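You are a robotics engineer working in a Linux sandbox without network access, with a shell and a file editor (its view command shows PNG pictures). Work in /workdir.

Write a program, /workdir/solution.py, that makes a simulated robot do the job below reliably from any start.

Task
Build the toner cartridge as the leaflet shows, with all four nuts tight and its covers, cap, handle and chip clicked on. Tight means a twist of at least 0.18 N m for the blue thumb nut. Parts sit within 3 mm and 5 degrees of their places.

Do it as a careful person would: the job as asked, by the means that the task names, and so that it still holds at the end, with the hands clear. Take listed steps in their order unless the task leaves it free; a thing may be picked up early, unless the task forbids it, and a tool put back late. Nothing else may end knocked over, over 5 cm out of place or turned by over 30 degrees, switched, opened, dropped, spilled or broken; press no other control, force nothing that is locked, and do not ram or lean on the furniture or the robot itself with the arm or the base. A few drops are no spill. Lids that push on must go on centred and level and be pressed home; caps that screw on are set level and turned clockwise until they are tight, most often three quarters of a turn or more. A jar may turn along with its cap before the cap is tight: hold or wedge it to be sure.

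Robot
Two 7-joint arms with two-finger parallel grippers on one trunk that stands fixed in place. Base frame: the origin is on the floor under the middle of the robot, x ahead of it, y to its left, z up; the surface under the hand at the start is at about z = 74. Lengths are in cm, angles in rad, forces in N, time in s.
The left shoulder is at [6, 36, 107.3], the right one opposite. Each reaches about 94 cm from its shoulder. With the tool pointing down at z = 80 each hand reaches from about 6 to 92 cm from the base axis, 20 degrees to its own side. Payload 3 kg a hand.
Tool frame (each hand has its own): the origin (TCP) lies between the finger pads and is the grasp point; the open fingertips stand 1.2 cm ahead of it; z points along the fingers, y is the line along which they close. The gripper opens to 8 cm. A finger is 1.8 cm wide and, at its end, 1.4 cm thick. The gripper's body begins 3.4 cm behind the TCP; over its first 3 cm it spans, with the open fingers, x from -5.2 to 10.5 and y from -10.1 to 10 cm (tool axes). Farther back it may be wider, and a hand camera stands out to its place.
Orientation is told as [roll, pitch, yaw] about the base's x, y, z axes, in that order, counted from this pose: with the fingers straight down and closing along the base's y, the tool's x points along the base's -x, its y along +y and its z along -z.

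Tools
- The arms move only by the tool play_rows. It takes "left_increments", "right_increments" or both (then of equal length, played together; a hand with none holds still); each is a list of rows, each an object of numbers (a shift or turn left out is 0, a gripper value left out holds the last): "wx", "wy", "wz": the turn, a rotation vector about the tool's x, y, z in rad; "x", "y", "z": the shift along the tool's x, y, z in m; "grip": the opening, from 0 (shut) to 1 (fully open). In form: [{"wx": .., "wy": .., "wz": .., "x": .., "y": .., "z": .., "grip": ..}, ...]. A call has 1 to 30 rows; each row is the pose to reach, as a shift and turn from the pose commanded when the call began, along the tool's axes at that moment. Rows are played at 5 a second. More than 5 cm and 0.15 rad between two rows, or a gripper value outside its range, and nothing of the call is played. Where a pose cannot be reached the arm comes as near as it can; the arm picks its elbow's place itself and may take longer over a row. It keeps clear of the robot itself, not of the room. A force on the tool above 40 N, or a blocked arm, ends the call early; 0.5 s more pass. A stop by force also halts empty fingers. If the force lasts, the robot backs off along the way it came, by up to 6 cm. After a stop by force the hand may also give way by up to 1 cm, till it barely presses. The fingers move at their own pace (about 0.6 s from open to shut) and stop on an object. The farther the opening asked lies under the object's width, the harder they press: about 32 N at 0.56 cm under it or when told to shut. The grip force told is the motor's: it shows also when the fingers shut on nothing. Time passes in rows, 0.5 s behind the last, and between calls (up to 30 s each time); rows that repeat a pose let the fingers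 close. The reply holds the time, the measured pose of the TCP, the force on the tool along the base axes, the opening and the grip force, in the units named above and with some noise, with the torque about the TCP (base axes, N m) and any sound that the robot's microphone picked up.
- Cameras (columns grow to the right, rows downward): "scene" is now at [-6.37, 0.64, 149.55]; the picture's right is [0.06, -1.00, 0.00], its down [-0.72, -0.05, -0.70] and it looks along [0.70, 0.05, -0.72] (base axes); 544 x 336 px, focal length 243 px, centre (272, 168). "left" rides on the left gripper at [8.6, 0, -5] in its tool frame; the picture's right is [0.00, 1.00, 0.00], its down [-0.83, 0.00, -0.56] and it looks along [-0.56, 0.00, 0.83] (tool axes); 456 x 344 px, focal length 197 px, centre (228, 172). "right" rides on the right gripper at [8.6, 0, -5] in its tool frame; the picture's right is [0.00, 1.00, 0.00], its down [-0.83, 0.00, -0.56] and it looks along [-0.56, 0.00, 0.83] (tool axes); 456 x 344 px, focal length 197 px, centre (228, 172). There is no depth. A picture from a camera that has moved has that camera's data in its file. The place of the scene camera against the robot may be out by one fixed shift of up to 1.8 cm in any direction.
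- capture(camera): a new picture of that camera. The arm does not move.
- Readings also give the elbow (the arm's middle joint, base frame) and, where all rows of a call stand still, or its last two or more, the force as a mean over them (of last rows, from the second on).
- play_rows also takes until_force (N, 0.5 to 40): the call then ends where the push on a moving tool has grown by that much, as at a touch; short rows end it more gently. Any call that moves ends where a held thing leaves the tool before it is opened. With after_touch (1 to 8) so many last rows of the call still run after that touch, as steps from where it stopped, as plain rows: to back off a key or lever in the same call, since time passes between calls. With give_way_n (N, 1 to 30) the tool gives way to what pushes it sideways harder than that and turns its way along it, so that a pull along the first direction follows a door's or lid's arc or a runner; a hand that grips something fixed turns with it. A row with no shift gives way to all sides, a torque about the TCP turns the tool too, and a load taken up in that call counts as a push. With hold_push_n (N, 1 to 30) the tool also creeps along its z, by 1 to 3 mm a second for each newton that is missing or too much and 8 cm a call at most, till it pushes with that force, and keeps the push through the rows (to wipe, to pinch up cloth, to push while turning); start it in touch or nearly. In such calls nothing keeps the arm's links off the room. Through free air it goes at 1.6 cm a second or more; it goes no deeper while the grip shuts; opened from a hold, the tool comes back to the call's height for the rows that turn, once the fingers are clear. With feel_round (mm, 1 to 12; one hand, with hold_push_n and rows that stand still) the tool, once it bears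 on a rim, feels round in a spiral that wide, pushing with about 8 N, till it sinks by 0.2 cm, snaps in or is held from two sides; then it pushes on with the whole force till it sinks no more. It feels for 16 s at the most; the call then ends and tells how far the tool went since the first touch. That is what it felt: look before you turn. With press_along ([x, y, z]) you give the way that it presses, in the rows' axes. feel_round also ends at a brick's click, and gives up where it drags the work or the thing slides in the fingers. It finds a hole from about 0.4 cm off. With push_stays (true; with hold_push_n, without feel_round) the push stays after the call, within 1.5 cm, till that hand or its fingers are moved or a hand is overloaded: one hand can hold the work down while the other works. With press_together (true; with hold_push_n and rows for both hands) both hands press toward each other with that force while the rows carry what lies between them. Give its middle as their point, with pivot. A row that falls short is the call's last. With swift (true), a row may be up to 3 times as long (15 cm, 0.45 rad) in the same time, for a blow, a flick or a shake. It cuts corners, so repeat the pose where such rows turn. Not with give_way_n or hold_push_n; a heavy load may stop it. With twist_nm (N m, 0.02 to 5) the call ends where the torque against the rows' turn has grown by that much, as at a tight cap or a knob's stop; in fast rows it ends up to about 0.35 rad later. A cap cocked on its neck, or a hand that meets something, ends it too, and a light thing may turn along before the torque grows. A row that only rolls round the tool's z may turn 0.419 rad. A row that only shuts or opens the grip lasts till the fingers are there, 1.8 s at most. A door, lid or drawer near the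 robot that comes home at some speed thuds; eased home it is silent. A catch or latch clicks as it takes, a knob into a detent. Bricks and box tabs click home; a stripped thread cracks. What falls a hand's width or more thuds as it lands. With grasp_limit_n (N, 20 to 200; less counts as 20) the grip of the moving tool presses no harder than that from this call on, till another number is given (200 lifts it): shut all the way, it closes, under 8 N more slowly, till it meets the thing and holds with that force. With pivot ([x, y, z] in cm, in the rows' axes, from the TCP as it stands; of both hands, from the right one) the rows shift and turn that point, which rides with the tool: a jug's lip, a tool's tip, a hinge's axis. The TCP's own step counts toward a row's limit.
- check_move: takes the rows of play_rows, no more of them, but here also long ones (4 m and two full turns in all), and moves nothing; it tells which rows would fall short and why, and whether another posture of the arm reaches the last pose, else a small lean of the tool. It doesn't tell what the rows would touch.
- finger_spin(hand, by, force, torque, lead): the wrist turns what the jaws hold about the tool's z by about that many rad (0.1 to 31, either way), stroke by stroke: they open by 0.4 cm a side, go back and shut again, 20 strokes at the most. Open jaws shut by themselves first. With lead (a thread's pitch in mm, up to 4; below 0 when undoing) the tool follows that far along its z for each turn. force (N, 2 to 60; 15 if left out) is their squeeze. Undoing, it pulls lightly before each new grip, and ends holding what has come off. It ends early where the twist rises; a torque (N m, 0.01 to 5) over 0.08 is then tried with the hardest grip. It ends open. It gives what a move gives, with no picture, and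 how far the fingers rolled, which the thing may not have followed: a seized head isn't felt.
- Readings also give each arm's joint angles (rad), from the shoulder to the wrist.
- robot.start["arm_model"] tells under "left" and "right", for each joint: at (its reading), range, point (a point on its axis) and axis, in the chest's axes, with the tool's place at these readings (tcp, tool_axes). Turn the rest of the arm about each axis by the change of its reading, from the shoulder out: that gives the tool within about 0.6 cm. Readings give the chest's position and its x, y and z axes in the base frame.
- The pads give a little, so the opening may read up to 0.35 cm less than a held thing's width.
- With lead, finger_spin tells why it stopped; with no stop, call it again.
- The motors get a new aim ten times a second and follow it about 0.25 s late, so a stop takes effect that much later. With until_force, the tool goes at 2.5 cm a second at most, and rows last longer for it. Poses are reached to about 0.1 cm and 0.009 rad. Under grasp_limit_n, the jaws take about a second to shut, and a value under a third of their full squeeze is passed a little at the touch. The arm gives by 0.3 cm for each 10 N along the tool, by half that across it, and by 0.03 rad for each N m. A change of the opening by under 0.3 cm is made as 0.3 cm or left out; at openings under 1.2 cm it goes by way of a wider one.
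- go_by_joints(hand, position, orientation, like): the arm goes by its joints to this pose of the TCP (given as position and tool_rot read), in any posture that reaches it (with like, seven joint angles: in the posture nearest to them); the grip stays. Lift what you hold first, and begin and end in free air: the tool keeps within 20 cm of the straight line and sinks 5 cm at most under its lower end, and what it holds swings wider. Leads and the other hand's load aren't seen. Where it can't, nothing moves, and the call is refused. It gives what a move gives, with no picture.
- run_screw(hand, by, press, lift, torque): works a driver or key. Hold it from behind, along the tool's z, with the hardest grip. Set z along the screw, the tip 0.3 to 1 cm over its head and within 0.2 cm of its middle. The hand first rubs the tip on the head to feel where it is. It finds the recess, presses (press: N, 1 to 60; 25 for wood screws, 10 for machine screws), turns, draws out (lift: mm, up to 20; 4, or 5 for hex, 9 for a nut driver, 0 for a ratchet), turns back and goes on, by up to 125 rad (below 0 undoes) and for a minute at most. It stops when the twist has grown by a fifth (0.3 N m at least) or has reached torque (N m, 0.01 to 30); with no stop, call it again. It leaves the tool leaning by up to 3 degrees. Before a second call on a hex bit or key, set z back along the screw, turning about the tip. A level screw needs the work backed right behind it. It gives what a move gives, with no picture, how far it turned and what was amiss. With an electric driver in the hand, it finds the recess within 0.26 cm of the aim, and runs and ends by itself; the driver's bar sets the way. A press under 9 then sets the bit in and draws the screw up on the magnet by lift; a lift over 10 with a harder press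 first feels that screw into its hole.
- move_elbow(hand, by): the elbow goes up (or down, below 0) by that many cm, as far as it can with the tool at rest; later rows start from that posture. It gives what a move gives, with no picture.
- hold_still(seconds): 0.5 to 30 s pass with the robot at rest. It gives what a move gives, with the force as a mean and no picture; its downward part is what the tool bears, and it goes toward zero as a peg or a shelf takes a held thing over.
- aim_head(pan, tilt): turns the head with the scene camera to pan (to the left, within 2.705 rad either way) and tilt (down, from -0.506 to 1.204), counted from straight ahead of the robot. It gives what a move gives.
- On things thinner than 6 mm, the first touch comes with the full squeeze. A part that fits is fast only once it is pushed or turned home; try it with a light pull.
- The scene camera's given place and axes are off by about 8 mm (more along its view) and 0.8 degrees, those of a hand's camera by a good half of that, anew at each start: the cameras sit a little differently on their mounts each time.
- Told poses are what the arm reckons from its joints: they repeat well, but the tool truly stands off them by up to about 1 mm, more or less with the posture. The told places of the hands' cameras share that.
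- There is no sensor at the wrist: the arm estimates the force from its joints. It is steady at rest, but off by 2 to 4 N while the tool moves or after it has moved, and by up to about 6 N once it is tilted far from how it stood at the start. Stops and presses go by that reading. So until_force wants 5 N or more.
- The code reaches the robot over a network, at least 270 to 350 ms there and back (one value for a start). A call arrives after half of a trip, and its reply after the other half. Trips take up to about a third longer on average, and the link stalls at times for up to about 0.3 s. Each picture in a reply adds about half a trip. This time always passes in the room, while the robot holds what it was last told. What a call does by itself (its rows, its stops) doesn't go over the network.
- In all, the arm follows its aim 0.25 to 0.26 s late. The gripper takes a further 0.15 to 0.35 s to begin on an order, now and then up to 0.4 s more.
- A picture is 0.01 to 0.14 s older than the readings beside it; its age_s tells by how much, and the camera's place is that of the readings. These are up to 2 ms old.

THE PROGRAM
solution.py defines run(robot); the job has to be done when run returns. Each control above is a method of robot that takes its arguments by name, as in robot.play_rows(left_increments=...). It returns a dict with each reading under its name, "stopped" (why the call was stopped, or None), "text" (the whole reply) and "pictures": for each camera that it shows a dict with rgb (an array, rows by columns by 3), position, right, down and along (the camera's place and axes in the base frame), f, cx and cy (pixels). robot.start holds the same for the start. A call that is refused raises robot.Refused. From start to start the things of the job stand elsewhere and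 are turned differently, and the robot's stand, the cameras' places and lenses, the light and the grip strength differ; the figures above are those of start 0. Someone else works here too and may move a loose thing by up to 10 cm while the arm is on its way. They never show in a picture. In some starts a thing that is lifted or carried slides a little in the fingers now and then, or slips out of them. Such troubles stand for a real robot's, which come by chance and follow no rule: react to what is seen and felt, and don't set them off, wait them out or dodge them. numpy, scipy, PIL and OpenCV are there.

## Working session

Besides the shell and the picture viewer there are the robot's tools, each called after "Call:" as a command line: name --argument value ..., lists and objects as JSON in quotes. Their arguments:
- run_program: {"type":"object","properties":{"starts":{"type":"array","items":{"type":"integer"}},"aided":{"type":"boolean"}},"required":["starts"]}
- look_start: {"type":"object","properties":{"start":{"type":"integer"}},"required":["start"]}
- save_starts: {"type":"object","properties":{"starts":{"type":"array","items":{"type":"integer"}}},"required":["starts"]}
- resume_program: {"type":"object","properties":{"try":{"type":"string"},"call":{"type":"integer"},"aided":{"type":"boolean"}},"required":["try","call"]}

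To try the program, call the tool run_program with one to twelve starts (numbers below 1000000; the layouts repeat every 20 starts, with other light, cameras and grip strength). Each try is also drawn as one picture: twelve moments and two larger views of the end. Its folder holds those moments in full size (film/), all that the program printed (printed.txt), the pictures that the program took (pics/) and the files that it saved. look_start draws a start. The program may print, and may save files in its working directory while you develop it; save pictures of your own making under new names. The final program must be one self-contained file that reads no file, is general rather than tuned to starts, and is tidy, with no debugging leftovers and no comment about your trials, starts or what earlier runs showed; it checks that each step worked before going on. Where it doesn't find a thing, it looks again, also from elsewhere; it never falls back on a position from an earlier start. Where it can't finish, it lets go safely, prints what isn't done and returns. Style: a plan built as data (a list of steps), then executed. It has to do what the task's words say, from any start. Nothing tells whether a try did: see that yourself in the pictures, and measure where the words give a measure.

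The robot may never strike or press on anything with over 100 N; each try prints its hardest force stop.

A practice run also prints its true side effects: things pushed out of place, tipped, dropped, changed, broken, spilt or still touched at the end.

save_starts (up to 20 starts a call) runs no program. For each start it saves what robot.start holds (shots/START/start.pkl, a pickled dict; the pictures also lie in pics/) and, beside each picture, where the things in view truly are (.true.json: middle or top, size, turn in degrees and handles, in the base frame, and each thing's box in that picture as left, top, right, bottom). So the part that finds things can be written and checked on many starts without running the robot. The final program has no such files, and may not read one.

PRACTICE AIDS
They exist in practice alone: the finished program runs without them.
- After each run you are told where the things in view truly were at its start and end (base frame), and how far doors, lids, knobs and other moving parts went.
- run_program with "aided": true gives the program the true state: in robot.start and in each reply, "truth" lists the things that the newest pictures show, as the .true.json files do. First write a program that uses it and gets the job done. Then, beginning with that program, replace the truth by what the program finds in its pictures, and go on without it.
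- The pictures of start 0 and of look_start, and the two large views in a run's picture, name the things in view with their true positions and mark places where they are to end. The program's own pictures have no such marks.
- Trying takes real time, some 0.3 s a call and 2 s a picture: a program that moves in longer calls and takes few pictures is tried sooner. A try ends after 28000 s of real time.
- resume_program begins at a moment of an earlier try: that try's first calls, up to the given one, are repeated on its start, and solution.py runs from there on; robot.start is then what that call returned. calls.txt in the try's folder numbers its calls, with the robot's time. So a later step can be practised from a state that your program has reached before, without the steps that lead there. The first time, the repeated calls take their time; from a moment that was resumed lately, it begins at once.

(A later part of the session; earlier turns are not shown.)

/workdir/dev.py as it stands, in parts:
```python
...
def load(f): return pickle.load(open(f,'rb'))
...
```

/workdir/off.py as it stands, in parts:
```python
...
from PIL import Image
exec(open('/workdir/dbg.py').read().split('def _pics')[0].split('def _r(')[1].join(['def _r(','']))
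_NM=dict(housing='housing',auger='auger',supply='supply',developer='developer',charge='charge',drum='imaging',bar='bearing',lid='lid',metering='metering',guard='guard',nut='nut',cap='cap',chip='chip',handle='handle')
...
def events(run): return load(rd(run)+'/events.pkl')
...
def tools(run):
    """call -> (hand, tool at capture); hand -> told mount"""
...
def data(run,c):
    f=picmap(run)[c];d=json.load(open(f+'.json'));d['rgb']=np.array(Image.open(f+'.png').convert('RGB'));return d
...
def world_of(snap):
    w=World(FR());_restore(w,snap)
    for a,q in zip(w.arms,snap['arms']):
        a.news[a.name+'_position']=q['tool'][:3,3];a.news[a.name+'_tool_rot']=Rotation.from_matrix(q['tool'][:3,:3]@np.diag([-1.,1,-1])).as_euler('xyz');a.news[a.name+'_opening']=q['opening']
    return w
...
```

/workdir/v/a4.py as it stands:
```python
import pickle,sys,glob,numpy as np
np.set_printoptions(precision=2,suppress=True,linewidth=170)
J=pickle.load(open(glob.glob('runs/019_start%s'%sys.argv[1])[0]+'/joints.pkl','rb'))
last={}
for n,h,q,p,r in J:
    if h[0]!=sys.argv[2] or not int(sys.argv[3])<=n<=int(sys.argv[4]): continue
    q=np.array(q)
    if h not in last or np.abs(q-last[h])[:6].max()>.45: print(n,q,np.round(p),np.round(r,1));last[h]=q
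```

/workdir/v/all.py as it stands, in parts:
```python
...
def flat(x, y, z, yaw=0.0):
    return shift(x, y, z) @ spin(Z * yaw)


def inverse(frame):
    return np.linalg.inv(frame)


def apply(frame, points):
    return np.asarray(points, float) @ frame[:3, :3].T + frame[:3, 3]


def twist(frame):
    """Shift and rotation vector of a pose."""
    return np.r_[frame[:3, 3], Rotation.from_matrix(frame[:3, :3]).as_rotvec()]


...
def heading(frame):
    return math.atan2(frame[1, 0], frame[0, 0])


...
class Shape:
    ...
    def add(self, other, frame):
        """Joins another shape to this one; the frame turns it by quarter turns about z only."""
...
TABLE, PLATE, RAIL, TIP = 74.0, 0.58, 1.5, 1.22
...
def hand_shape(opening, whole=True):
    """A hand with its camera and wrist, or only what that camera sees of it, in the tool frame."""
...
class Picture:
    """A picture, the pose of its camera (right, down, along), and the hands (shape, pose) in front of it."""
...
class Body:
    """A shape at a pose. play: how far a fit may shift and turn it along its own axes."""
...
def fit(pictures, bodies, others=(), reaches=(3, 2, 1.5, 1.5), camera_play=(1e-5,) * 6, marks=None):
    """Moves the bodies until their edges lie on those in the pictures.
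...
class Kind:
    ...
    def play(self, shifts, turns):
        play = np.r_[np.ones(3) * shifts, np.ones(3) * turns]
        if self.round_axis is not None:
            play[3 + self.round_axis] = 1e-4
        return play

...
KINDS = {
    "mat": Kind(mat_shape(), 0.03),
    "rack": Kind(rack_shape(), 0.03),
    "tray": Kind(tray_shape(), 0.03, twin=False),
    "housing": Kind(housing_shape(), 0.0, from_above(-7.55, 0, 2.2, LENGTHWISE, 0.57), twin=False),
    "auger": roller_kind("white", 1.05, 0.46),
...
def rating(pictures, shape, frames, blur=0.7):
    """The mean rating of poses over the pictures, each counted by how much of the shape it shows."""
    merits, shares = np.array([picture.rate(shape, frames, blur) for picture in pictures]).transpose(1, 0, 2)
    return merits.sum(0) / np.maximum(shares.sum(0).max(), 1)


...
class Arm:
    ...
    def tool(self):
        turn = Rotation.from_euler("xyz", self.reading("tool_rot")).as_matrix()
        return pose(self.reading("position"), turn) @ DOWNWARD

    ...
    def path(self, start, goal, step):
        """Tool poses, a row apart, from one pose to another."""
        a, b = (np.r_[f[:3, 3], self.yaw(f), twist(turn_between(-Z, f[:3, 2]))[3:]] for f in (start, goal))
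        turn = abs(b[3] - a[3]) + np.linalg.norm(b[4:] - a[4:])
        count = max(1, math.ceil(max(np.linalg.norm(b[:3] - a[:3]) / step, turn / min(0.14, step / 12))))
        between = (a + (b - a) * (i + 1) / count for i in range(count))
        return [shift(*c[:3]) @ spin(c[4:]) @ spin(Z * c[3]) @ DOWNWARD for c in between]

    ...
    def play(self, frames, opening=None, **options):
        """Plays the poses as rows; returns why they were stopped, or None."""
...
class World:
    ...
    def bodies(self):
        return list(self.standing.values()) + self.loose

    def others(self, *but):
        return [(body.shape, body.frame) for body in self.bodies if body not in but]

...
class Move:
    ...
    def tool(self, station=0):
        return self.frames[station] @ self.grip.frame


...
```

```bash
cd /workdir; cat >> off.py <<'EOF'
CAL19=load('/workdir/v/cal19.pkl')
def picture(run,q):
    T,M=tools(run);h,t=T[q['call']]
    p=Picture(data(run,q['call']),t@CAL19[run,h],q['cast'],[(hand_shape(q['hands'][0][0],False),t),(hand_shape(q['hands'][1][0]),q['hands'][1][1])]);p.name=h;p.tool=t;return p
def event(run,i):
    e=events(run)[i];w=world_of(e['snap'])
    b=w.bodies[e['body']] if e['body'] is not None else Body(KINDS[e['name']].shape,e['before'],name=e['name'])
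    return e,w,[picture(run,q) for q in e['pics']],b
EOF
cat > v/b3.py <<'EOF'
import sys;sys.path.insert(0,'/workdir')
from off import *
def sh(v,n=2): return ' '.join(f'{x:.{n}f}'.replace('0.','.',1) if abs(x)<1 else f'{x:.{n}f}' for x in v)
run=sys.argv[1];ref=None
for e in events(run):
    if e['name']!='housing' or not int(sys.argv[2])<=e['i']<=int(sys.argv[3]): continue
    e,w,ps,b=event(run,e['i']);held=[a.held.name for a in w.arms if a.held]
    o=w.others(b);f0=e.get('after',e['before']);f0=flat(*f0[:2,3],TABLE,heading(f0))
    if ref is None: ref=f0
    s=f"{e['i']:3d} {ps[0].name[0]}{len(ps)} {(held or ['-'])[0][:5]:5s} z{ps[0].tool[2,3]-74:4.1f}"
    for pl in((.4,.4,.1,1e-4,1e-4,.03),(.4,.4,.1,.004,.004,.03)):
        B=Body(b.shape,f0,pl);fit(ps,[B],o);fit(ps,[B],o,(1.5,1.5));t=twist(inverse(ref)@B.frame)
        c=apply(inverse(B.frame),ps[0].tool[:3,3])*[1,1,0]+[0,0,4];d=apply(inverse(ref)@B.frame,c)-c
        s+=f" | {sh(t[:3])} r {sh(t[3:]*1000,0)} m{B.match:.2f}"+(f" loc {sh(d)}" if pl[3]>.001 else '')
    print(s,f'r{rating(ps,b.shape,B.frame[None])[0]:.2f}')
EOF
export OMP_NUM_THREADS=1 OPENBLAS_NUM_THREADS=1; python3 v/b3.py 19_28 2 200
```

```text
  4 l2 -     z15.8 | .06 -.08 -.14 r 0 -0 1 m0.82 | .06 -.10 -.13 r 6 -1 0 m0.84 loc .06 -.13 -.10 r0.97
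  7 l1 bar   z 9.7 | .04 .00 -.12 r 0 0 -2 m0.88 | .04 .00 -.11 r 0 1 -2 m0.88 loc .06 -.01 -.11 r0.33
  9 l1 bar   z 7.7 | .06 -.00 -.11 r -0 0 -0 m0.82 | .06 -.00 -.10 r -0 1 -1 m0.82 loc .07 -.00 -.11 r0.27
 12 l1 bar   z 6.4 | .06 .00 -.11 r -0 0 -1 m0.83 | .05 .00 -.10 r -0 1 -1 m0.84 loc .08 -.00 -.10 r0.24
 14 l2 -     z16.8 | .08 -.12 -.15 r 0 -0 -1 m0.85 | .09 -.13 -.15 r 2 -1 -0 m0.85 loc .08 -.14 -.14 r1.08
 17 l1 bar   z 9.7 | .11 -.05 -.12 r -0 0 1 m0.86 | .10 -.05 -.10 r -1 1 -0 m0.86 loc .11 -.05 -.13 r0.28
 19 l1 bar   z 7.9 | .10 -.05 -.14 r -0 0 1 m0.82 | .09 -.05 -.12 r -1 2 -0 m0.82 loc .10 -.05 -.14 r0.28
 22 l1 bar   z 9.8 | .11 -.05 -.12 r -0 0 -0 m0.88 | .09 -.05 -.10 r -1 2 -1 m0.88 loc .12 -.06 -.12 r0.37
 24 l1 bar   z 7.8 | .09 -.05 -.09 r -0 0 0 m0.87 | .08 -.05 -.08 r -0 1 0 m0.87 loc .09 -.05 -.09 r0.28
 26 l1 bar   z 7.8 | .11 -.05 -.13 r -0 0 1 m0.85 | .10 -.05 -.11 r -1 2 0 m0.86 loc .10 -.05 -.13 r0.27
 29 l1 bar   z 6.6 | .11 -.05 -.12 r -0 0 2 m0.82 | .10 -.05 -.10 r -1 1 2 m0.82 loc .08 -.05 -.12 r0.21
 31 l2 -     z16.9 | .12 -.10 -.16 r 0 -0 3 m0.88 | .12 -.10 -.16 r 1 -1 3 m0.88 loc .09 -.11 -.15 r1.07
 35 r1 bar   z 9.7 | .22 -.04 -.08 r 0 0 -1 m0.93 | .21 -.04 -.06 r 1 2 -0 m0.94 loc .21 -.04 -.07 r0.21
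 37 r1 bar   z 7.7 | .21 -.04 -.06 r 0 0 -3 m0.92 | .18 -.04 -.03 r 1 2 -1 m0.93 loc .18 -.04 -.05 r0.12
 40 r1 bar   z 6.4 | .23 -.04 -.07 r 0 0 -4 m0.66 | .21 -.04 -.05 r 0 2 -3 m0.67 loc .17 -.05 -.06 r0.08
 42 r2 -     z17.6 | .20 -.09 -.08 r 0 -0 4 m0.86 | .22 -.07 -.11 r 0 -4 3 m0.87 loc .27 -.08 -.13 r1.12
 46 r1 meter z 9.5 | .16 .12 -.03 r 0 -0 2 m0.91 | .15 .01 -.03 r 3 -1 2 m0.93 loc .15 -.01 -.04 r0.17
 48 r1 meter z 7.5 | .15 .06 -.03 r 0 -0 1 m0.87 | .14 -.01 -.03 r 2 -1 1 m0.90 loc .14 -.02 -.04 r0.07
 51 r1 meter z 9.5 | .16 .11 -.05 r 0 0 2 m0.91 | .15 .01 -.05 r 3 -1 2 m0.95 loc .15 -.00 -.05 r0.23
 53 r1 meter z 7.5 | .16 .10 -.04 r 0 -0 2 m0.88 | .15 .00 -.05 r 3 -1 2 m0.90 loc .15 -.01 -.05 r0.26
 56 r1 meter z 9.5 | .13 .10 -.05 r 0 -0 2 m0.90 | .12 .00 -.05 r 3 -1 2 m0.92 loc .12 -.01 -.05 r0.18
 58 r1 meter z 7.5 | .15 .05 -.03 r 0 -0 2 m0.88 | .14 -.04 -.04 r 3 -1 2 m0.92 loc .13 -.05 -.04 r0.26
 61 r1 meter z 9.5 | .14 .11 -.04 r 0 0 2 m0.92 | .13 .03 -.04 r 3 -1 2 m0.94 loc .13 .01 -.04 r0.20
 63 r1 meter z 7.5 | .14 .12 -.03 r 0 -0 2 m0.89 | .13 .02 -.04 r 2 -2 2 m0.93 loc .12 .01 -.04 r0.15
 68 r1 meter z 9.6 | .14 .14 -.04 r 0 -0 2 m0.91 | .13 .04 -.04 r 3 -1 2 m0.93 loc .13 .02 -.04 r0.26
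 70 r1 meter z 7.4 | .15 .16 -.04 r 0 -0 2 m0.90 | .14 .05 -.05 r 3 -1 2 m0.92 loc .14 .03 -.05 r0.09
 73 r1 meter z 9.4 | .14 .05 -.04 r 0 -0 2 m0.89 | .13 -.04 -.04 r 3 -2 2 m0.92 loc .13 -.06 -.05 r0.33
 75 r1 meter z 7.5 | .14 .09 -.02 r 0 -0 1 m0.89 | .13 -.00 -.02 r 2 -1 2 m0.92 loc .12 -.02 -.03 r0.20
 78 r1 meter z 9.4 | .15 .06 -.03 r 0 -0 2 m0.90 | .15 -.03 -.03 r 3 -1 2 m0.93 loc .14 -.04 -.03 r0.18
 80 r1 meter z 7.5 | .14 .13 -.02 r 0 -0 -1 m0.87 | .14 .03 -.03 r 3 -1 2 m0.92 loc .14 .01 -.03 r0.14
 83 r1 meter z 9.5 | .15 .10 -.01 r 0 -0 2 m0.90 | .14 .00 -.01 r 3 -1 2 m0.93 loc .14 -.02 -.02 r0.26
 85 r1 meter z 7.4 | .15 .14 -.06 r 0 0 1 m0.90 | .14 .03 -.06 r 3 -1 2 m0.92 loc .13 .01 -.07 r0.22
 90 r1 meter z 9.3 | .17 .09 -.01 r 0 -0 2 m0.90 | .16 -.02 -.02 r 3 -2 2 m0.93 loc .15 -.03 -.02 r0.24
 92 r1 meter z 7.6 | .15 .15 -.04 r 0 -0 1 m0.88 | .13 .05 -.05 r 3 -1 2 m0.93 loc .13 .03 -.05 r0.23
 95 r1 meter z 9.5 | .16 .11 -.04 r 0 -0 2 m0.93 | .15 .02 -.04 r 2 -1 2 m0.95 loc .15 .01 -.04 r0.27
 97 r1 meter z 7.5 | .14 .11 -.02 r 0 -0 1 m0.90 | .13 -.01 -.03 r 3 -2 2 m0.91 loc .13 -.02 -.04 r0.15
100 r1 meter z 9.5 | .07 .09 -.04 r 0 -0 0 m0.90 | .07 .00 -.04 r 3 -1 0 m0.92 loc .06 -.01 -.05 r0.23
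102 r1 meter z 7.5 | .06 .14 -.02 r 0 0 -1 m0.87 | .06 .03 -.03 r 3 -1 0 m0.92 loc .06 .02 -.03 r0.24
105 r1 meter z 9.5 | .07 .14 -.03 r 0 -0 -0 m0.92 | .06 .04 -.03 r 3 -1 0 m0.95 loc .05 .03 -.03 r0.24
107 r1 meter z 7.5 | .08 .17 -.05 r 0 -0 -1 m0.89 | .07 .07 -.05 r 2 -1 -1 m0.92 loc .07 .06 -.06 r0.17
111 l2 -     z13.0 | .06 -.03 -.12 r 0 -0 4 m0.80 | .06 -.03 -.13 r 2 -4 4 m0.80 loc .05 -.07 -.15 r0.98
113 l2 -     z16.6 | .05 .02 -.09 r 0 -0 3 m0.78 | .06 .00 -.11 r 3 -3 4 m0.79 loc .09 -.04 -.16 r0.92
115 l2 -     z15.7 | .04 -.00 -.10 r 0 -0 2 m0.77 | .05 -.01 -.12 r 3 -3 3 m0.78 loc .06 -.05 -.16 r0.90
117 l2 -     z15.0 | .05 -.01 -.10 r 0 0 2 m0.80 | .05 -.03 -.10 r 4 -0 4 m0.81 loc .08 -.09 -.13 r0.96
119 l2 -     z14.9 | .03 -.00 -.11 r 0 0 3 m0.80 | .03 -.02 -.11 r 4 1 4 m0.81 loc .06 -.08 -.13 r0.85
121 l2 -     z 9.6 | .06 -.08 -.10 r -0 0 3 m0.74 | .05 -.07 -.11 r -3 3 1 m0.76 loc .07 -.07 -.04 r0.82
124 l1 nut   z 9.6 | .04 -.19 -.13 r 0 0 2 m0.79 | .03 -.24 -.11 r 4 1 3 m0.80 loc .05 -.27 -.13 r0.29
126 l1 nut   z 7.6 | .03 -.08 -.14 r 0 0 3 m0.82 | .03 -.11 -.13 r 3 0 3 m0.82 loc .05 -.13 -.15 r0.34
129 l1 nut   z 9.5 | .03 -.24 -.14 r 0 0 2 m0.79 | .03 -.29 -.12 r 4 1 3 m0.80 loc .05 -.32 -.14 r0.23
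131 l1 nut   z 7.5 | .03 -.06 -.11 r 0 0 3 m0.82 | .02 -.08 -.10 r 3 0 3 m0.82 loc .04 -.10 -.12 r0.35
133 l1 nut   z 7.6 | .03 -.08 -.12 r 0 0 3 m0.83 | .03 -.11 -.11 r 3 0 3 m0.83 loc .04 -.13 -.13 r0.30
135 l2 -     z13.9 | -.03 .01 -.12 r 0 0 -3 m0.82 | -.04 .01 -.11 r 0 3 -3 m0.82 loc -.05 .02 -.10 r0.76
139 l1 nut   z 9.9 | -.04 -.03 -.10 r 0 0 -5 m0.69 | -.04 -.03 -.10 r -0 0 -5 m0.69 loc -.11 -.01 -.10 r0.29
141 l1 nut   z 9.9 | -.04 -.05 -.10 r 0 -0 -5 m0.71 | -.04 -.05 -.10 r 0 -0 -5 m0.71 loc -.11 -.04 -.11 r0.35
143 l1 nut   z 7.9 | -.05 -.03 -.13 r 0 0 -3 m0.68 | -.05 -.02 -.11 r 1 1 -4 m0.68 loc -.10 -.02 -.13 r0.24
145 l2 -     z14.3 | -.09 .06 -.14 r 0 0 -9 m0.66 | -.09 .06 -.13 r -0 1 -9 m0.66 loc -.22 .13 -.12 r0.59
149 l1 nut   z 9.5 | -.11 .01 -.14 r 0 -0 -6 m0.73 | -.12 .02 -.13 r 3 1 -6 m0.75 loc -.08 .02 -.11 r0.42
151 l1 nut   z 7.4 | -.12 .01 -.12 r 0 -0 -6 m0.72 | -.12 .03 -.12 r 6 6 -5 m0.77 loc -.07 .02 -.06 r0.40
153 l1 nut   z 7.5 | -.12 .01 -.11 r 0 -0 -6 m0.71 | -.13 .04 -.11 r 5 4 -5 m0.74 loc -.08 .03 -.07 r0.43
156 l1 nut   z 9.5 | -.12 .02 -.13 r 0 -0 -5 m0.75 | -.14 .04 -.11 r 7 5 -4 m0.78 loc -.09 .02 -.06 r0.41
158 l1 nut   z 7.5 | -.12 .04 -.11 r 0 -0 -5 m0.70 | -.12 .06 -.12 r 7 5 -4 m0.75 loc -.08 .04 -.06 r0.41
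160 l2 -     z13.8 | -.24 .07 -.12 r 0 0 -1 m0.70 | -.25 .08 -.12 r 1 2 -1 m0.70 loc -.23 .08 -.10 r0.79
164 l1 nut   z 9.9 | -.25 -.00 -.14 r 0 0 -1 m0.78 | -.26 .03 -.15 r 4 3 -2 m0.80 loc -.23 .02 -.10 r0.42
166 l1 nut   z 7.9 | -.26 .01 -.12 r 0 0 -1 m0.78 | -.27 .03 -.14 r 2 2 -1 m0.79 loc -.24 .02 -.10 r0.49
168 l1 nut   z 8.1 | -.26 .02 -.12 r 0 0 -1 m0.78 | -.27 .04 -.13 r 2 2 -1 m0.79 loc -.25 .04 -.10 r0.46
171 l1 nut   z10.1 | -.25 .01 -.14 r 0 0 -1 m0.79 | -.26 .04 -.15 r 3 2 -1 m0.81 loc -.24 .03 -.10 r0.39
173 l1 nut   z 8.1 | -.26 .02 -.09 r 0 0 -1 m0.79 | -.27 .04 -.11 r 3 2 -1 m0.81 loc -.25 .03 -.07 r0.38
175 l2 -     z14.3 | -.26 .09 -.16 r 0 0 -1 m0.67 | -.27 .10 -.15 r 1 8 -2 m0.69 loc -.22 .11 -.09 r0.92
177 l1 -     z11.4 | -.28 .05 -.15 r 0 0 -0 m0.69 | -.29 .07 -.17 r 3 4 -1 m0.70 loc -.25 .05 -.14 r0.64
178 r1 -     z10.2 | -.21 .09 -.09 r 0 0 -6 m0.74 | -.20 .07 -.08 r 3 2 -7 m0.75 loc -.24 .07 -.09 r0.33
179 r2 -     z12.9 | -.50 .10 -.02 r 0 0 -33 m0.70 | -.50 .09 -.03 r 1 0 -33 m0.70 loc -.64 .20 -.03 r0.74
180 r1 -     z10.6 | -.48 .06 -.07 r 0 0 -34 m0.66 | -.47 .06 -.06 r 1 2 -35 m0.66 loc -.92 .14 -.07 r0.29
181 l1 -     z11.5 | -.52 .07 -.14 r 0 0 -30 m0.68 | -.54 .08 -.17 r 2 5 -32 m0.69 loc -.09 .00 -.15 r0.56
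182 r1 -     z10.6 | -.49 .04 -.06 r 0 0 -34 m0.66 | -.48 .04 -.06 r 1 2 -35 m0.67 loc -.95 .12 -.06 r0.31
183 r2 -     z13.4 | -.56 .03 -.00 r 0 0 -42 m0.69 | -.56 .05 -.03 r 3 -0 -42 m0.71 loc -.96 .09 -.05 r0.67
184 r1 -     z11.4 | -.56 .04 -.03 r 0 -0 -41 m0.76 | -.55 .11 -.04 r 5 -3 -42 m0.86 loc -1.12 .01 -.10 r0.44
185 l1 -     z10.1 | -.53 .15 -.07 r 0 0 -39 m0.70 | -.53 .13 -.08 r 4 -0 -38 m0.70 loc -.30 .20 -.06 r0.43
186 l2 -     z22.1 | -.60 .24 -.12 r 0 -0 -29 m0.66 | -.58 .24 -.14 r 4 -4 -28 m0.66 loc -.52 .36 -.15 r0.79
187 l1 -     z10.2 | -.62 .27 -.09 r 0 -0 -30 m0.69 | -.61 .25 -.10 r 3 -2 -29 m0.70 loc -.44 .31 -.09 r0.53
188 l2 -     z21.8 | -.74 .23 -.12 r 0 -0 -20 m0.66 | -.73 .22 -.14 r 4 -2 -18 m0.67 loc -.68 .29 -.13 r0.73
189 l1 -     z10.3 | -.78 .25 -.07 r 0 -0 -20 m0.68 | -.78 .23 -.09 r 4 -2 -19 m0.69 loc -.66 .26 -.07 r0.48
190 l2 -     z21.7 | -.90 .24 -.13 r 0 0 -8 m0.67 | -.90 .23 -.13 r 5 -1 -6 m0.68 loc -.88 .24 -.12 r0.70
191 l1 -     z10.3 | -.94 .26 -.08 r 0 0 -9 m0.68 | -.94 .23 -.09 r 4 0 -8 m0.70 loc -.89 .23 -.06 r0.49
192 l2 -     z20.8 | -1.06 .23 -.12 r 0 -0 4 m0.68 | -1.05 .22 -.13 r 5 -2 6 m0.69 loc -1.08 .18 -.12 r0.77
193 r1 -     z11.5 | -1.10 .21 -.05 r 0 -0 2 m0.79 | -1.09 .27 -.02 r 5 -3 0 m0.82 loc -1.10 .25 -.09 r0.41
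194 l1 -     z10.6 | -1.01 .22 -.07 r 0 -0 12 m0.71 | -1.02 .24 -.13 r 6 -1 11 m0.74 loc -1.16 .20 -.06 r0.20
195 l2 -     z13.5 | -1.04 .24 -.09 r 0 0 9 m0.63 | -.99 .27 -.15 r 6 -1 13 m0.65 loc -1.13 .24 -.09 r0.74
```

```bash
cd /workdir; cat > v/b4.py <<'EOF'
import sys;sys.path.insert(0,'/workdir')
from off import *
def sh(v,n=2): return ' '.join(f'{x:.{n}f}'.replace('0.','.',1) if abs(x)<1 else f'{x:.{n}f}' for x in v)
for run in sys.argv[2:]:
  nom=None;line='';cnt=0
  for e in events(run):
    if e['kind']!='hold':
        if e['name']!='housing' and nom is not None: print(line);nom=None
        continue
    if sys.argv[1]!='all' and e['name'] not in sys.argv[1].split(','): continue
    if nom is not None and cnt>=4: continue
    e,w,ps,b=event(run,e['i']);a=[a for a in w.arms if a.held][0];p=ps[0];kind=KINDS[b.name]
    if nom is None: nom=a.in_hand;line=f"{run} #{e['i']} {a.name[0]} {b.name[:5]}";cnt=0
    cnt+=1
    closing=np.abs(nom[1,:3])>.7
    B=Body(b.shape,p.tool@nom,kind.play(np.where(closing,.02,.15),np.where(closing,.02,.004)));fit(ps,[B],w.others(b),(3,2,1.5,1.5))
    ih=inverse(p.tool)@B.frame;d=apply(ih,b.shape.middle)-apply(nom,b.shape.middle);r=twist(ih@inverse(nom))[3:]
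    line+=f" | {sh(d[[0,2]])} {r[1]*1000:.0f} m{B.match:.2f} r{rating(ps,b.shape,B.frame[None])[0]:.1f}".replace('m0.','m.').replace('r0.','r.')
  if nom is not None: print(line)
EOF
export OMP_NUM_THREADS=1 OPENBLAS_NUM_THREADS=1; python3 v/b4.py all 19_28 19_21 19_243 19_25 19_27 19_29 | sort -k4,4 -s
```

```text
19_28 #3 r bar | .06 .02 -20 m.78 r.9
19_28 #6 l bar | -.02 .17 -8 m.69 r.8 | -.02 .14 -13 m.60 r.7 | .04 .15 -9 m.74 r.7 | .01 .16 -8 m.75 r.7
19_28 #16 l bar | -.12 .15 -27 m.57 r.7 | .11 .23 -17 m.73 r.8 | -.06 -.15 0 m.36 r.7 | -.06 -.07 21 m.39 r.7
19_28 #34 r bar | .05 .02 -10 m.86 r.9 | .05 .01 -9 m.90 r.9 | .04 .01 -8 m.95 r.7 | .03 .01 -7 m.95 r.7
19_25 #2 r bar | .06 .04 -0 m.91 r1.0
19_25 #5 l bar | .02 .08 -3 m.92 r1.0 | .02 .07 -3 m.93 r1.0 | .02 .07 -3 m.96 r.9 | .05 .07 -4 m.97 r.9
19_25 #16 r bar | .09 .06 -18 m.76 r.9 | -.02 .06 -14 m.74 r.7 | -.03 .06 -11 m.81 r.7 | -.03 .05 -14 m.81 r.7
19_21 #103 r cap | .04 -.16 -17 m.84 r.8 | -.00 -.09 4 m.64 r.7 | .00 -.09 5 m.67 r.8 | .01 -.13 -8 m.71 r.9
19_21 #125 r cap | -.01 -.04 -14 m.79 r.8 | .08 -.10 -19 m.86 r.9 | .08 -.11 -19 m.90 r.8
19_243 #76 r cap | -.00 -.20 -15 m.91 r.9 | .02 -.21 -16 m.91 r.8 | -.01 -.19 -13 m.90 r.7
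19_27 #93 r cap | .05 -.10 -12 m.92 r.9 | .06 -.11 -11 m.93 r.9 | .06 -.11 -12 m.93 r.8
19_29 #68 r cap | .04 -.03 -13 m.89 r.9 | .07 -.04 -12 m.94 r.9 | .06 -.04 -14 m.87 r.9
19_21 #21 r chip | .09 -.07 -12 m.82 r.7
19_21 #23 r chip | .06 .10 1 m.30 r-0.1
19_21 #25 r chip | .06 -.01 2 m.53 r.7 | -.01 .02 4 m.48 r.2 | .16 .03 7 m.68 r.9 | .01 .02 0 m.10 r.1
19_21 #36 r chip | .08 -.10 13 m.69 r.6 | .10 -.12 11 m.70 r.6
19_21 #40 r chip | -.01 .10 10 m.57 r.7 | .08 .06 6 m.55 r.7 | .06 .04 -1 m.45 r.5
19_21 #46 r chip | .02 -.01 5 m.64 r.7 | .02 -.02 4 m.66 r.5 | .05 -.06 1 m.64 r.6 | -.00 .02 7 m.66 r.6
19_21 #68 r chip | -.01 -.03 0 m.33 r.4 | .14 .10 5 m.72 r.6 | .05 .07 -1 m.33 r.5
19_21 #74 r chip | -.00 -.04 13 m.56 r.6 | -.03 -.04 11 m.66 r.6
19_243 #28 r chip | .01 -.09 -4 m.68 r.5
19_243 #30 r chip | -.08 -.04 -0 m.64 r.6 | -.04 -.10 -8 m.69 r.4
19_243 #34 r chip | .04 -.01 8 m.64 r-0.0
19_243 #36 r chip | .01 .02 5 m.87 r.0
19_243 #38 r chip | -.01 -.03 -5 m.55 r.5 | -.14 -.01 5 m.67 r.5
19_243 #42 r chip | .00 -.04 -3 m.49 r.6 | -.12 -.02 -0 m.58 r.5
19_243 #46 r chip | .01 .00 -4 m.53 r.6 | .01 -.01 -4 m.63 r.2 | .01 .01 -2 m.51 r.4
19_243 #52 r chip | -.01 -.04 -3 m.77 r.1
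19_243 #54 r chip | -.02 -.01 -3 m.48 r.5 | -.04 -.06 3 m.57 r.6
19_27 #35 r chip | .06 -.03 3 m.63 r-0.1
19_27 #37 r chip | .00 .01 -1 m.44 r-0.0
19_27 #39 r chip | -.01 -.03 -3 m.72 r.0
19_27 #41 r chip | .03 -.07 -5 m.58 r.4 | -.01 -.03 -1 m.68 r.1 | .05 -.07 2 m.58 r.2
19_27 #47 r chip | -.03 -.02 -2 m.52 r.5 | .00 -.03 -4 m.66 r.1 | -.05 -.04 -2 m.54 r.4
19_27 #54 r chip | .02 -.03 7 m.80 r.0
19_27 #56 r chip | -.07 .00 -2 m.57 r.6 | .01 .00 -2 m.61 r.1 | -.03 -.04 -3 m.65 r.4
19_27 #63 r chip | .00 .06 -5 m.67 r-0.2
19_27 #65 r chip | -.08 .00 -4 m.51 r.5 | -.01 -.03 -1 m.67 r.1 | -.05 -.08 7 m.72 r.8 | -.04 -.09 10 m.70 r.7
19_21 #13 r guard | .05 -.04 -5 m.74 r.6 | .06 -.05 -2 m.76 r.6 | .03 -.03 -8 m.74 r.6
19_243 #10 r guard | -.01 .02 -11 m.77 r.7 | -.01 .01 -9 m.83 r.6 | -.01 .01 -10 m.82 r.7 | -.01 .02 -12 m.80 r.7
19_27 #11 r guard | .04 .05 -12 m.87 r.8 | .04 .05 -12 m.85 r.7 | .03 .06 -11 m.88 r.8 | .04 .05 -10 m.87 r.8
19_29 #11 r guard | -.01 .07 -4 m.80 r.9 | .01 .06 -5 m.77 r1.0 | .02 .06 -5 m.77 r.9
19_21 #79 r handl | -.02 -.00 -16 m.69 r.7
19_21 #81 r handl | .10 -.04 -8 m.71 r.8 | .10 -.02 -5 m.68 r.9 | .11 -.03 -3 m.72 r.9 | .10 -.07 -14 m.69 r.8
19_243 #58 r handl | -.10 .02 -1 m.65 r.6
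19_243 #60 r handl | -.10 .04 14 m.75 r.8
19_243 #62 r handl | .03 .05 -2 m.51 r.6
19_243 #64 r handl | -.11 .02 16 m.73 r.8
19_243 #66 r handl | -.07 .09 8 m.75 r.8
19_243 #68 r handl | -.09 -.03 11 m.70 r.9
19_243 #70 r handl | -.04 .04 10 m.54 r.6
19_243 #72 r handl | -.06 .04 13 m.76 r.9
19_243 #74 r handl | -.05 -.00 12 m.73 r.9
19_27 #75 r handl | -.00 .04 -14 m.65 r.4
19_27 #77 r handl | -.19 .01 11 m.65 r.7
19_27 #79 r handl | -.07 -.05 0 m.64 r.8
19_27 #81 r handl | -.13 -.00 -3 m.55 r.9
19_27 #83 r handl | .02 .07 -4 m.65 r.6
19_27 #85 r handl | -.12 .03 -17 m.69 r.8
19_27 #87 r handl | -.13 -.02 -12 m.54 r.7
19_27 #89 r handl | -.10 .02 -16 m.67 r.8
19_27 #91 r handl | -.08 .02 13 m.74 r.7
19_29 #28 r handl | -.10 .07 6 m.70 r.7
19_29 #30 r handl | -.10 .10 6 m.77 r.9
19_29 #32 r handl | -.06 .09 6 m.79 r.8
19_29 #34 r handl | -.04 .10 3 m.78 r.9
19_29 #36 r handl | .01 -.01 7 m.73 r.8 | .02 -.03 6 m.70 r.8 | .02 -.02 7 m.71 r.8 | .01 -.02 6 m.71 r.7
19_29 #58 r handl | .06 -.03 11 m.70 r.7 | .08 -.07 2 m.68 r.8 | .09 -.11 -5 m.71 r.8 | .06 -.03 8 m.67 r.8
19_21 #5 r lid | .07 -.03 -7 m.76 r.6 | .06 -.03 -7 m.73 r.5 | .07 -.03 -6 m.66 r.4
19_243 #2 r lid | -.05 .02 2 m.88 r.6 | -.05 .02 0 m.86 r.6 | -.04 .02 5 m.81 r.5
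19_27 #3 r lid | .01 -.01 0 m.77 r.6 | .00 -.01 1 m.76 r.5 | .01 -.01 -2 m.68 r.4
19_29 #3 r lid | .02 .08 4 m.83 r.7 | .02 .08 4 m.84 r.6 | .02 .08 5 m.76 r.5
19_28 #45 r meter | -.07 .08 -7 m.87 r.5 | -.07 .07 -7 m.90 r.5 | -.01 .03 -8 m.89 r.6 | -.07 .06 -6 m.87 r.5
19_28 #67 r meter | .01 -.00 -6 m.89 r.6 | .01 -.00 -6 m.88 r.7 | .01 -.01 -4 m.86 r.7 | -.00 -.01 -5 m.84 r.5
19_28 #89 r meter | .01 .07 -2 m.85 r.5 | .00 .06 -5 m.88 r.6 | -.01 .05 -9 m.89 r.7 | -.03 .09 -4 m.84 r.5
19_25 #27 r meter | .03 .03 -3 m.80 r.9 | .03 .03 -3 m.78 r.8 | .02 .01 -33 m.78 r.7 | .03 .01 -33 m.81 r.8
19_28 #123 l nut | -.05 .08 8 m.78 r.8 | -.04 .05 5 m.80 r.8 | -.01 .02 0 m.76 r.7 | -.04 .06 5 m.73 r.8
19_28 #138 l nut | -.10 .04 8 m.78 r.8 | -.10 .05 8 m.78 r.8 | -.11 .06 9 m.76 r.8 | -.05 .00 0 m.78 r.8
19_28 #148 l nut | -.06 .01 1 m.87 r.8 | -.07 .02 2 m.85 r.8 | -.07 .03 3 m.86 r.8 | -.07 .03 3 m.84 r.8
19_28 #163 l nut | .02 .08 -2 m.86 r.8 | -.02 .12 2 m.88 r.8 | -.01 .12 3 m.88 r.8 | -.03 .13 3 m.91 r.9
19_25 #41 r nut | -.04 .09 4 m.75 r.8 | .00 .08 4 m.83 r.7 | -.02 .10 6 m.79 r.7
19_25 #49 r nut | -.00 .06 -1 m.83 r.8 | -.04 .09 2 m.88 r.8 | -.06 .10 6 m.83 r.8 | -.06 .09 5 m.78 r.7
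19_25 #67 l nut | .00 .08 -0 m.94 r.7 | .04 .06 1 m.93 r.7 | .06 .04 3 m.95 r.6 | .05 .05 1 m.94 r.7
19_25 #97 l nut | .07 .09 1 m.89 r.8 | .08 .09 4 m.92 r.7 | .12 .06 3 m.91 r.6 | .10 .08 3 m.94 r.6
19_25 #123 l nut | .03 .14 12 m.92 r.7 | .03 .13 11 m.93 r.7 | -.03 -.00 1 m.37 r.2 | -.03 -.00 3 m.32 r.1
19_25 #149 l nut | -.03 .06 12 m.96 r.8 | -.02 .06 13 m.94 r.7 | .03 .02 14 m.91 r.7 | .04 .02 13 m.92 r.7
19_25 #161 r nut | .07 .07 -3 m.62 r.6
19_25 #165 r nut | .04 .07 9 m.73 r.4
19_25 #167 r nut | -.05 .14 2 m.71 r.5
19_25 #169 l nut | -.01 -.02 -2 m.92 r.8 | -.03 -.01 -3 m.91 r.8 | -.03 -.01 -2 m.90 r.8
```

```bash
cd /workdir; cat > v/b5.py <<'EOF'
import sys;sys.path.insert(0,'/workdir')
from off import *
for d in sorted(glob.glob('runs/01[789]_*')):
    try: E=load(d+'/events.pkl')
    except Exception: continue
    st=d.split('start')[1];known={};out=[];touched=set()
    for e in E:
        if e['kind']=='hold': touched.add(_NM[e['name']])
        for q in e['truth']:
            n=q['name'];c=np.array(q['centre']);L=known.setdefault(n,[])
            lim={'blue thumb nut':4,'bearing bar':2}.get(n,1)
            if any(np.linalg.norm(c-x)<.45 for x in L): continue
            if len(L)>=lim and not any(t in n for t in touched) and 'housing' not in n: out.append(f"#{e['i']} {n} {L[-1]}->{c} (ev {e['name']})")
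            if 'housing' in n and L and np.linalg.norm(c-L[-1])>1.5: out.append(f"#{e['i']} H{(c-L[-1])[:2]}")
            L.append(c)
    print(d[5:],len(E),out)
EOF
python3 v/b5.py; python3 v/a4.py 28 l 0 700 | head -70
```

```text
3 [0.06 0.51 0.09 1.43 0.01 1.6  0.15] [ 67.  27. 102.] [0.  0.4 0. ]
14 [ 0.35  0.91  0.22  1.15 -0.53  1.34 -0.86] [73.  8. 89.] [ 0.   0.4 -1.5]
18 [ 0.09  0.88  0.35  1.52 -0.37  0.81 -0.97] [72. 10. 80.] [ 0.   0.  -1.6]
24 [-0.38 -0.29  0.08  2.64  0.04  0.79 -0.33] [45. 48. 98.] [-0.  0.  0.]
45 [-0.02  0.41  0.26  2.1  -0.57  0.36 -2.04] [68. 19. 91.] [ 0.1  0.3 -2.7]
50 [ 0.01  0.82  0.45  1.62 -0.45  0.81 -2.48] [70. 10. 82.] [ 0.  -0.  -3.1]
54 [ 0.23  0.85 -0.05  1.4   0.05  0.89 -0.22] [78. 22. 83.] [ 0.  -0.  -0.4]
67 [ 0.26  1.   -0.09  0.89  0.16  1.64  0.2 ] [74. 19. 91.] [0.  0.4 0. ]
71 [ 0.26  0.92 -0.13  1.33  0.13  0.9   0.13] [79. 24. 82.] [-0.  0.  0.]
99 [ 0.25  1.   -0.07  0.9   0.15  1.64  0.22] [74. 19. 91.] [0.  0.4 0. ]
103 [-0.02 -0.3  -0.28  2.64 -0.12  0.8  -0.21] [45. 48. 98.] [-0.  0.  0.]
285 [ 0.42  0.79  0.11  1.4  -0.45  1.21 -0.82] [69.  8. 87.] [ 0.   0.4 -1.5]
287 [ 0.4   1.05  0.08  0.91 -0.43  1.4  -0.96] [76. 10. 88.] [-0.   0.4 -1.5]
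289 [0.37 0.95 0.07 0.93 0.07 1.53 0.41] [72.  5. 93.] [-0.   0.3  0. ]
297 [ 0.14  0.83  0.3   1.58 -0.17  0.64 -0.83] [72.  7. 82.] [ 0.  -0.2 -1.3]
303 [ 0.47  0.89  0.14  1.14 -0.37  1.44 -0.62] [68.  3. 90.] [-0.   0.4 -1.3]
315 [ 0.34  0.56  0.23  1.93 -0.27  0.76 -0.5 ] [58.  4. 84.] [ 0.   0.1 -1.2]
323 [ 0.3   0.93  0.2   1.27 -0.2   0.96 -0.57] [74.  4. 84.] [ 0.   0.  -1.1]
348 [ 0.56  0.65  0.24  1.77 -0.23  0.84 -0.13] [52. -8. 84.] [ 0.   0.1 -1. ]
355 [ 0.41  1.08  0.2   0.99 -0.21  1.09 -0.47] [74. -3. 84.] [ 0.   0.  -1.1]
371 [ 0.11  0.35  0.2   2.28 -0.27  0.59 -0.77] [56. 20. 84.] [-0.   0.1 -1.3]
378 [ 0.13  0.77  0.18  1.56 -0.17  0.83 -0.69] [73. 16. 84.] [-0.   0.  -1.1]
402 [ 0.35  0.46  0.23  2.1  -0.23  0.69 -0.32] [53.  6. 84.] [ 0.   0.1 -1.1]
432 [ 0.05  0.8   0.14  1.35 -0.21  1.08 -0.77] [78. 26. 88.] [-0.   0.1 -1. ]
523 [-0.27 -0.29 -0.02  2.65 -0.01  0.78 -0.29] [45. 48. 98.] [-0. -0.  0.]
528 [ 0.22  0.74  0.08  1.59 -0.07  0.82  1.71] [73. 16. 84.] [ 0.  -0.   1.4]
640 [-0.47 -0.29  0.18  2.64  0.07  0.79 -0.35] [45. 48. 98.] [ 0. -0.  0.]
645 [-0.01  0.67  0.22  1.72 -0.2   0.78  1.79] [72. 24. 85.] [-0.  -0.   1.5]
660 [-0.6   1.09  0.98  1.64 -1.04  1.02 -2.67] [72. 24. 81.] [-0.  -0.   2.9]
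663 [-0.04  0.75  0.25  1.71 -0.25  0.72  1.82] [72. 24. 81.] [-0.   0.   1.5]Traceback (most recent call last):
  File "/workdir/v/b5.py", line 8, in <module>
    if e['kind']=='hold': touched.add(_NM[e['name']])
                                      ^^^
NameError: name '_NM' is not defined
```

```bash
cd /workdir; sed -i 's/^from off import \*/from off import *\nfrom off import _NM/' v/b5.py; python3 v/b5.py | cut -c1-400; python3 v/a4.py 21 r 0 700 | sed -n 1,45p
```

```text
017_start20 19 []
017_start22 8 []
1 [0.19 0.59 0.13 1.3  0.04 1.63 0.31] [ 67. -16. 102.] [-0.   0.4 -0. ]
13 [-0.19 -0.29 -0.12  2.64 -0.05  0.79 -0.26] [ 45. -48.  98.] [-0. -0. -0.]
25 [ 0.11  0.67  0.12  1.61 -0.56  1.02 -1.07] [ 73. -28.  88.] [0.  0.4 1.6]
27 [ 0.11  0.38  0.13  2.07 -0.6   0.86 -0.95] [ 62. -28.  88.] [0.  0.4 1.6]
33 [ 0.4   0.75  0.01  1.59 -0.01  0.8   0.46] [70. -8. 83.] [-0. -0. -0.]
34 [0.26 0.95 0.06 1.07 0.08 1.5  0.32] [ 72. -14.  88.] [-0.   0.4 -0. ]
38 [ 0.35  0.69  0.04  1.72 -0.03  0.73  0.28] [ 68. -11.  82.] [0.  0.  0.1]
61 [0.25 0.93 0.06 1.04 0.09 1.55 0.32] [ 72. -14.  90.] [ 0.   0.4 -0. ]
65 [ 0.07  1.03  0.04  0.96 -0.45  1.24 -1.25] [ 84. -36.  88.] [-0.   0.4  1.5]
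67 [ 0.07  0.66  0.04  1.62 -0.51  1.   -1.09] [ 74. -35.  88.] [-0.   0.4  1.5]
72 [ 0.39  1.08 -0.05  1.03  0.01  0.94  0.41] [81. -9. 82.] [ 0.  -0.1 -0.1]
90 [0.23 0.94 0.02 0.96 0.1  1.62 0.27] [ 73. -17.  92.] [ 0.   0.4 -0. ]
94 [ 0.09  0.61  0.2   1.84 -0.32  0.75 -1.13] [ 68. -19.  84.] [0.  0.1 1.6]
102 [-0.38  0.47  0.42  2.38 -0.54  0.37 -2.33] [ 55. -30.  78.] [-0.   0.   2.8]
113 [ 0.1   0.4   0.07  2.46 -2.45  0.56 -0.29] [ 53. -30.  78.] [0.  0.8 2.8]
117 [-0.87  0.77  0.82  2.09 -0.47  0.93 -2.36] [ 56. -36.  78.] [-0.  -0.4  2.6]
125 [-0.95  0.3   0.78  2.53 -0.7   0.38 -2.17] [ 52. -40.  84.] [0.  0.1 2.6]
131 [ 0.    1.04  0.73  1.43 -0.78  0.97 -2.16] [67.  2. 80.] [-0.   0.   3.1]
137 [ 0.36  0.91  0.24  1.43 -0.22  0.88  0.71] [67.  2. 79.] [-0.  0. -0.]
140 [ 0.03  1.11  0.71  1.33 -0.74  0.99 -2.16] [69.  1. 79.] [-0. -0.  3.]
157 [-0.1   0.79  0.74  1.82 -0.83  0.77 -2.06] [61. -1. 84.] [-0.   0.1 -3.1]
162 [ 0.06  1.07  0.69  1.31 -0.73  1.   -2.14] [69.  2. 81.] [0. 0. 3.]
172 [ 0.02  0.7   0.64  1.87 -0.73  0.77 -1.54] [59. -0. 84.] [0.  0.1 2.6]
179 [ 0.07  1.08  0.68  1.3  -0.72  1.   -2.14] [69.  2. 81.] [0. 0. 3.]
181 [ 0.38  0.89  0.21  1.42 -0.3   0.81  0.46] [69.  2. 82.] [-0.  -0.1  0.3]
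184 [ 0.03  1.03  0.72  1.5  -0.62  0.93 -1.72] [63.  4. 79.] [ 0.  -0.1  2.6]
198 [ 0.38  0.95  0.21  1.32 -0.22  0.89  0.78] [70.  2. 80.] [-0.  -0.  -0.1]
228 [ 0.06  0.95  0.63  1.63 -0.75  0.72 -1.55] [63.  4. 78.] [-0.1  0.   2.6]
243 [ 0.39  0.96  0.2   1.29 -0.21  0.9   0.79] [70.  2. 80.] [ 0.  -0.  -0.2]
248 [ 0.14  0.93  0.24  0.98 -0.1   1.52  0.33] [ 75. -15.  93.] [-0.   0.3  0. ]
252 [ 0.4   0.98  0.19  1.28 -0.22  0.88  0.8 ] [71.  2. 80.] [ 0.  -0.  -0.2]
253 [ 0.11  0.97  0.6   1.58 -0.77  0.81 -1.52] [63.  4. 77.] [-0.   0.1  2.6]
277 [0.44 0.61 0.17 1.85 0.03 0.68 1.14] [58.  1. 83.] [ 0.   0.1 -0.6]
280 [0.56 0.9  0.07 1.31 0.06 0.94 1.54] [67.  7. 84.] [-0.   0.1 -1. ]
282 [ 0.19  0.44  0.2   2.13 -0.07  0.67  0.43] [ 57. -15.  84.] [ 0.   0.1 -0. ]
290 [-0.44  1.12  0.35  1.21  0.43  1.6   0.73] [ 68. -35.  79.] [-0.   1.  -1.1]
296 [-0.18  0.45  0.13  2.08  0.04  0.67  0.96] [ 63. -38.  84.] [-0.   0.1 -1.1]
303 [-0.01  0.91  0.54  1.43 -0.52  0.94 -0.73] [73. -8. 84.] [-0.  -0.   1.4]
345 [ 0.15  1.07  0.46  0.96 -0.51  1.26 -0.84] [78. -8. 88.] [0.  0.1 1.4]
347 [ 0.05  0.73  0.51  1.59 -0.5   1.   -0.65] [67. -6. 88.] [-0.   0.1  1.4]
399 [ 0.11  0.55  0.56  2.05 -0.53  0.76 -0.4 ] [52. -1. 84.] [-0.   0.1  1.4]
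419 [-0.03  0.9   0.46  1.3  -0.5   1.11 -0.89] [ 77. -16.  87.] [0.  0.1 1.4]
421 [-0.1   0.61  0.51  1.81 -0.49  0.89 -0.76] [ 66. -15.  87.] [0.  0.1 1.4]Traceback (most recent call last):
  File "/workdir/v/b5.py", line 14, in <module>
    if len(L)>=lim and not any(t in n for t in touched) and 'housing' not in n: out.append(f"#{e['i']} {n} {L[-1]}->{c} (ev {e['name']})")
                                                                                               ~^^^^^
KeyError: 'i'
```

```bash
cd /workdir; sed -i "s/    for e in E:/    for i,e in enumerate(E):\n        e['i']=i/" v/b5.py; python3 v/b5.py | cut -c1-400
```

```text
017_start20 19 []
017_start22 8 []
017_start24 28 ['#23 supply roller [66.7 41.2 76.6]->[66.7 43.5 76.6] (ev auger)', '#23 developer roller [66.8 36.  76.6]->[66.9 38.3 76.6] (ev auger)', '#23 imaging drum [66.9 30.6 76.6]->[67.  32.9 76.6] (ev auger)', '#23 charge roller [67.  25.4 76.6]->[67.1 27.8 76.6] (ev auger)', '#25 supply roller [66.7 43.5 76.6]->[66.8 44.  76.6] (ev auger)', '#25 developer roller [66.9 38.3 76.6]->[66.9 3
017_start243 9 []
018_start21 33 ['#9 blue thumb nut [ 60.8 -15.1  75.3]->[61.1 -9.8 75.3] (ev housing)']
018_start24 22 []
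018_start243 34 ['#13 supply roller [64.9 44.9 76.6]->[64.3 45.  76.6] (ev auger)', '#13 developer roller [64.9 39.7 76.6]->[64.4 39.8 76.6] (ev auger)', '#14 imaging drum [64.9 34.3 76.6]->[64.3 34.4 76.6] (ev auger)', '#14 charge roller [64.9 29.1 76.6]->[64.4 29.2 76.6] (ev auger)', '#17 supply roller [64.3 45.  76.6]->[63.5 45.1 76.6] (ev auger)', '#17 developer roller [64.4 39.8 76.6]->[63.7 
018_start26 112 ['#2 H[-2.3  0. ]']
019_start21 132 ['#3 hopper lid [ 67.8 -29.9  76.3]->[ 67.9 -11.1  78.5] (ev housing)']
019_start243 83 []
019_start25 197 ['#196 H[-1.8  0.3]']
019_start27 100 ['#2 H[-2.2  0. ]']
019_start28 196 ['#2 H[-3.2  0.1]']
019_start29 75 []
```

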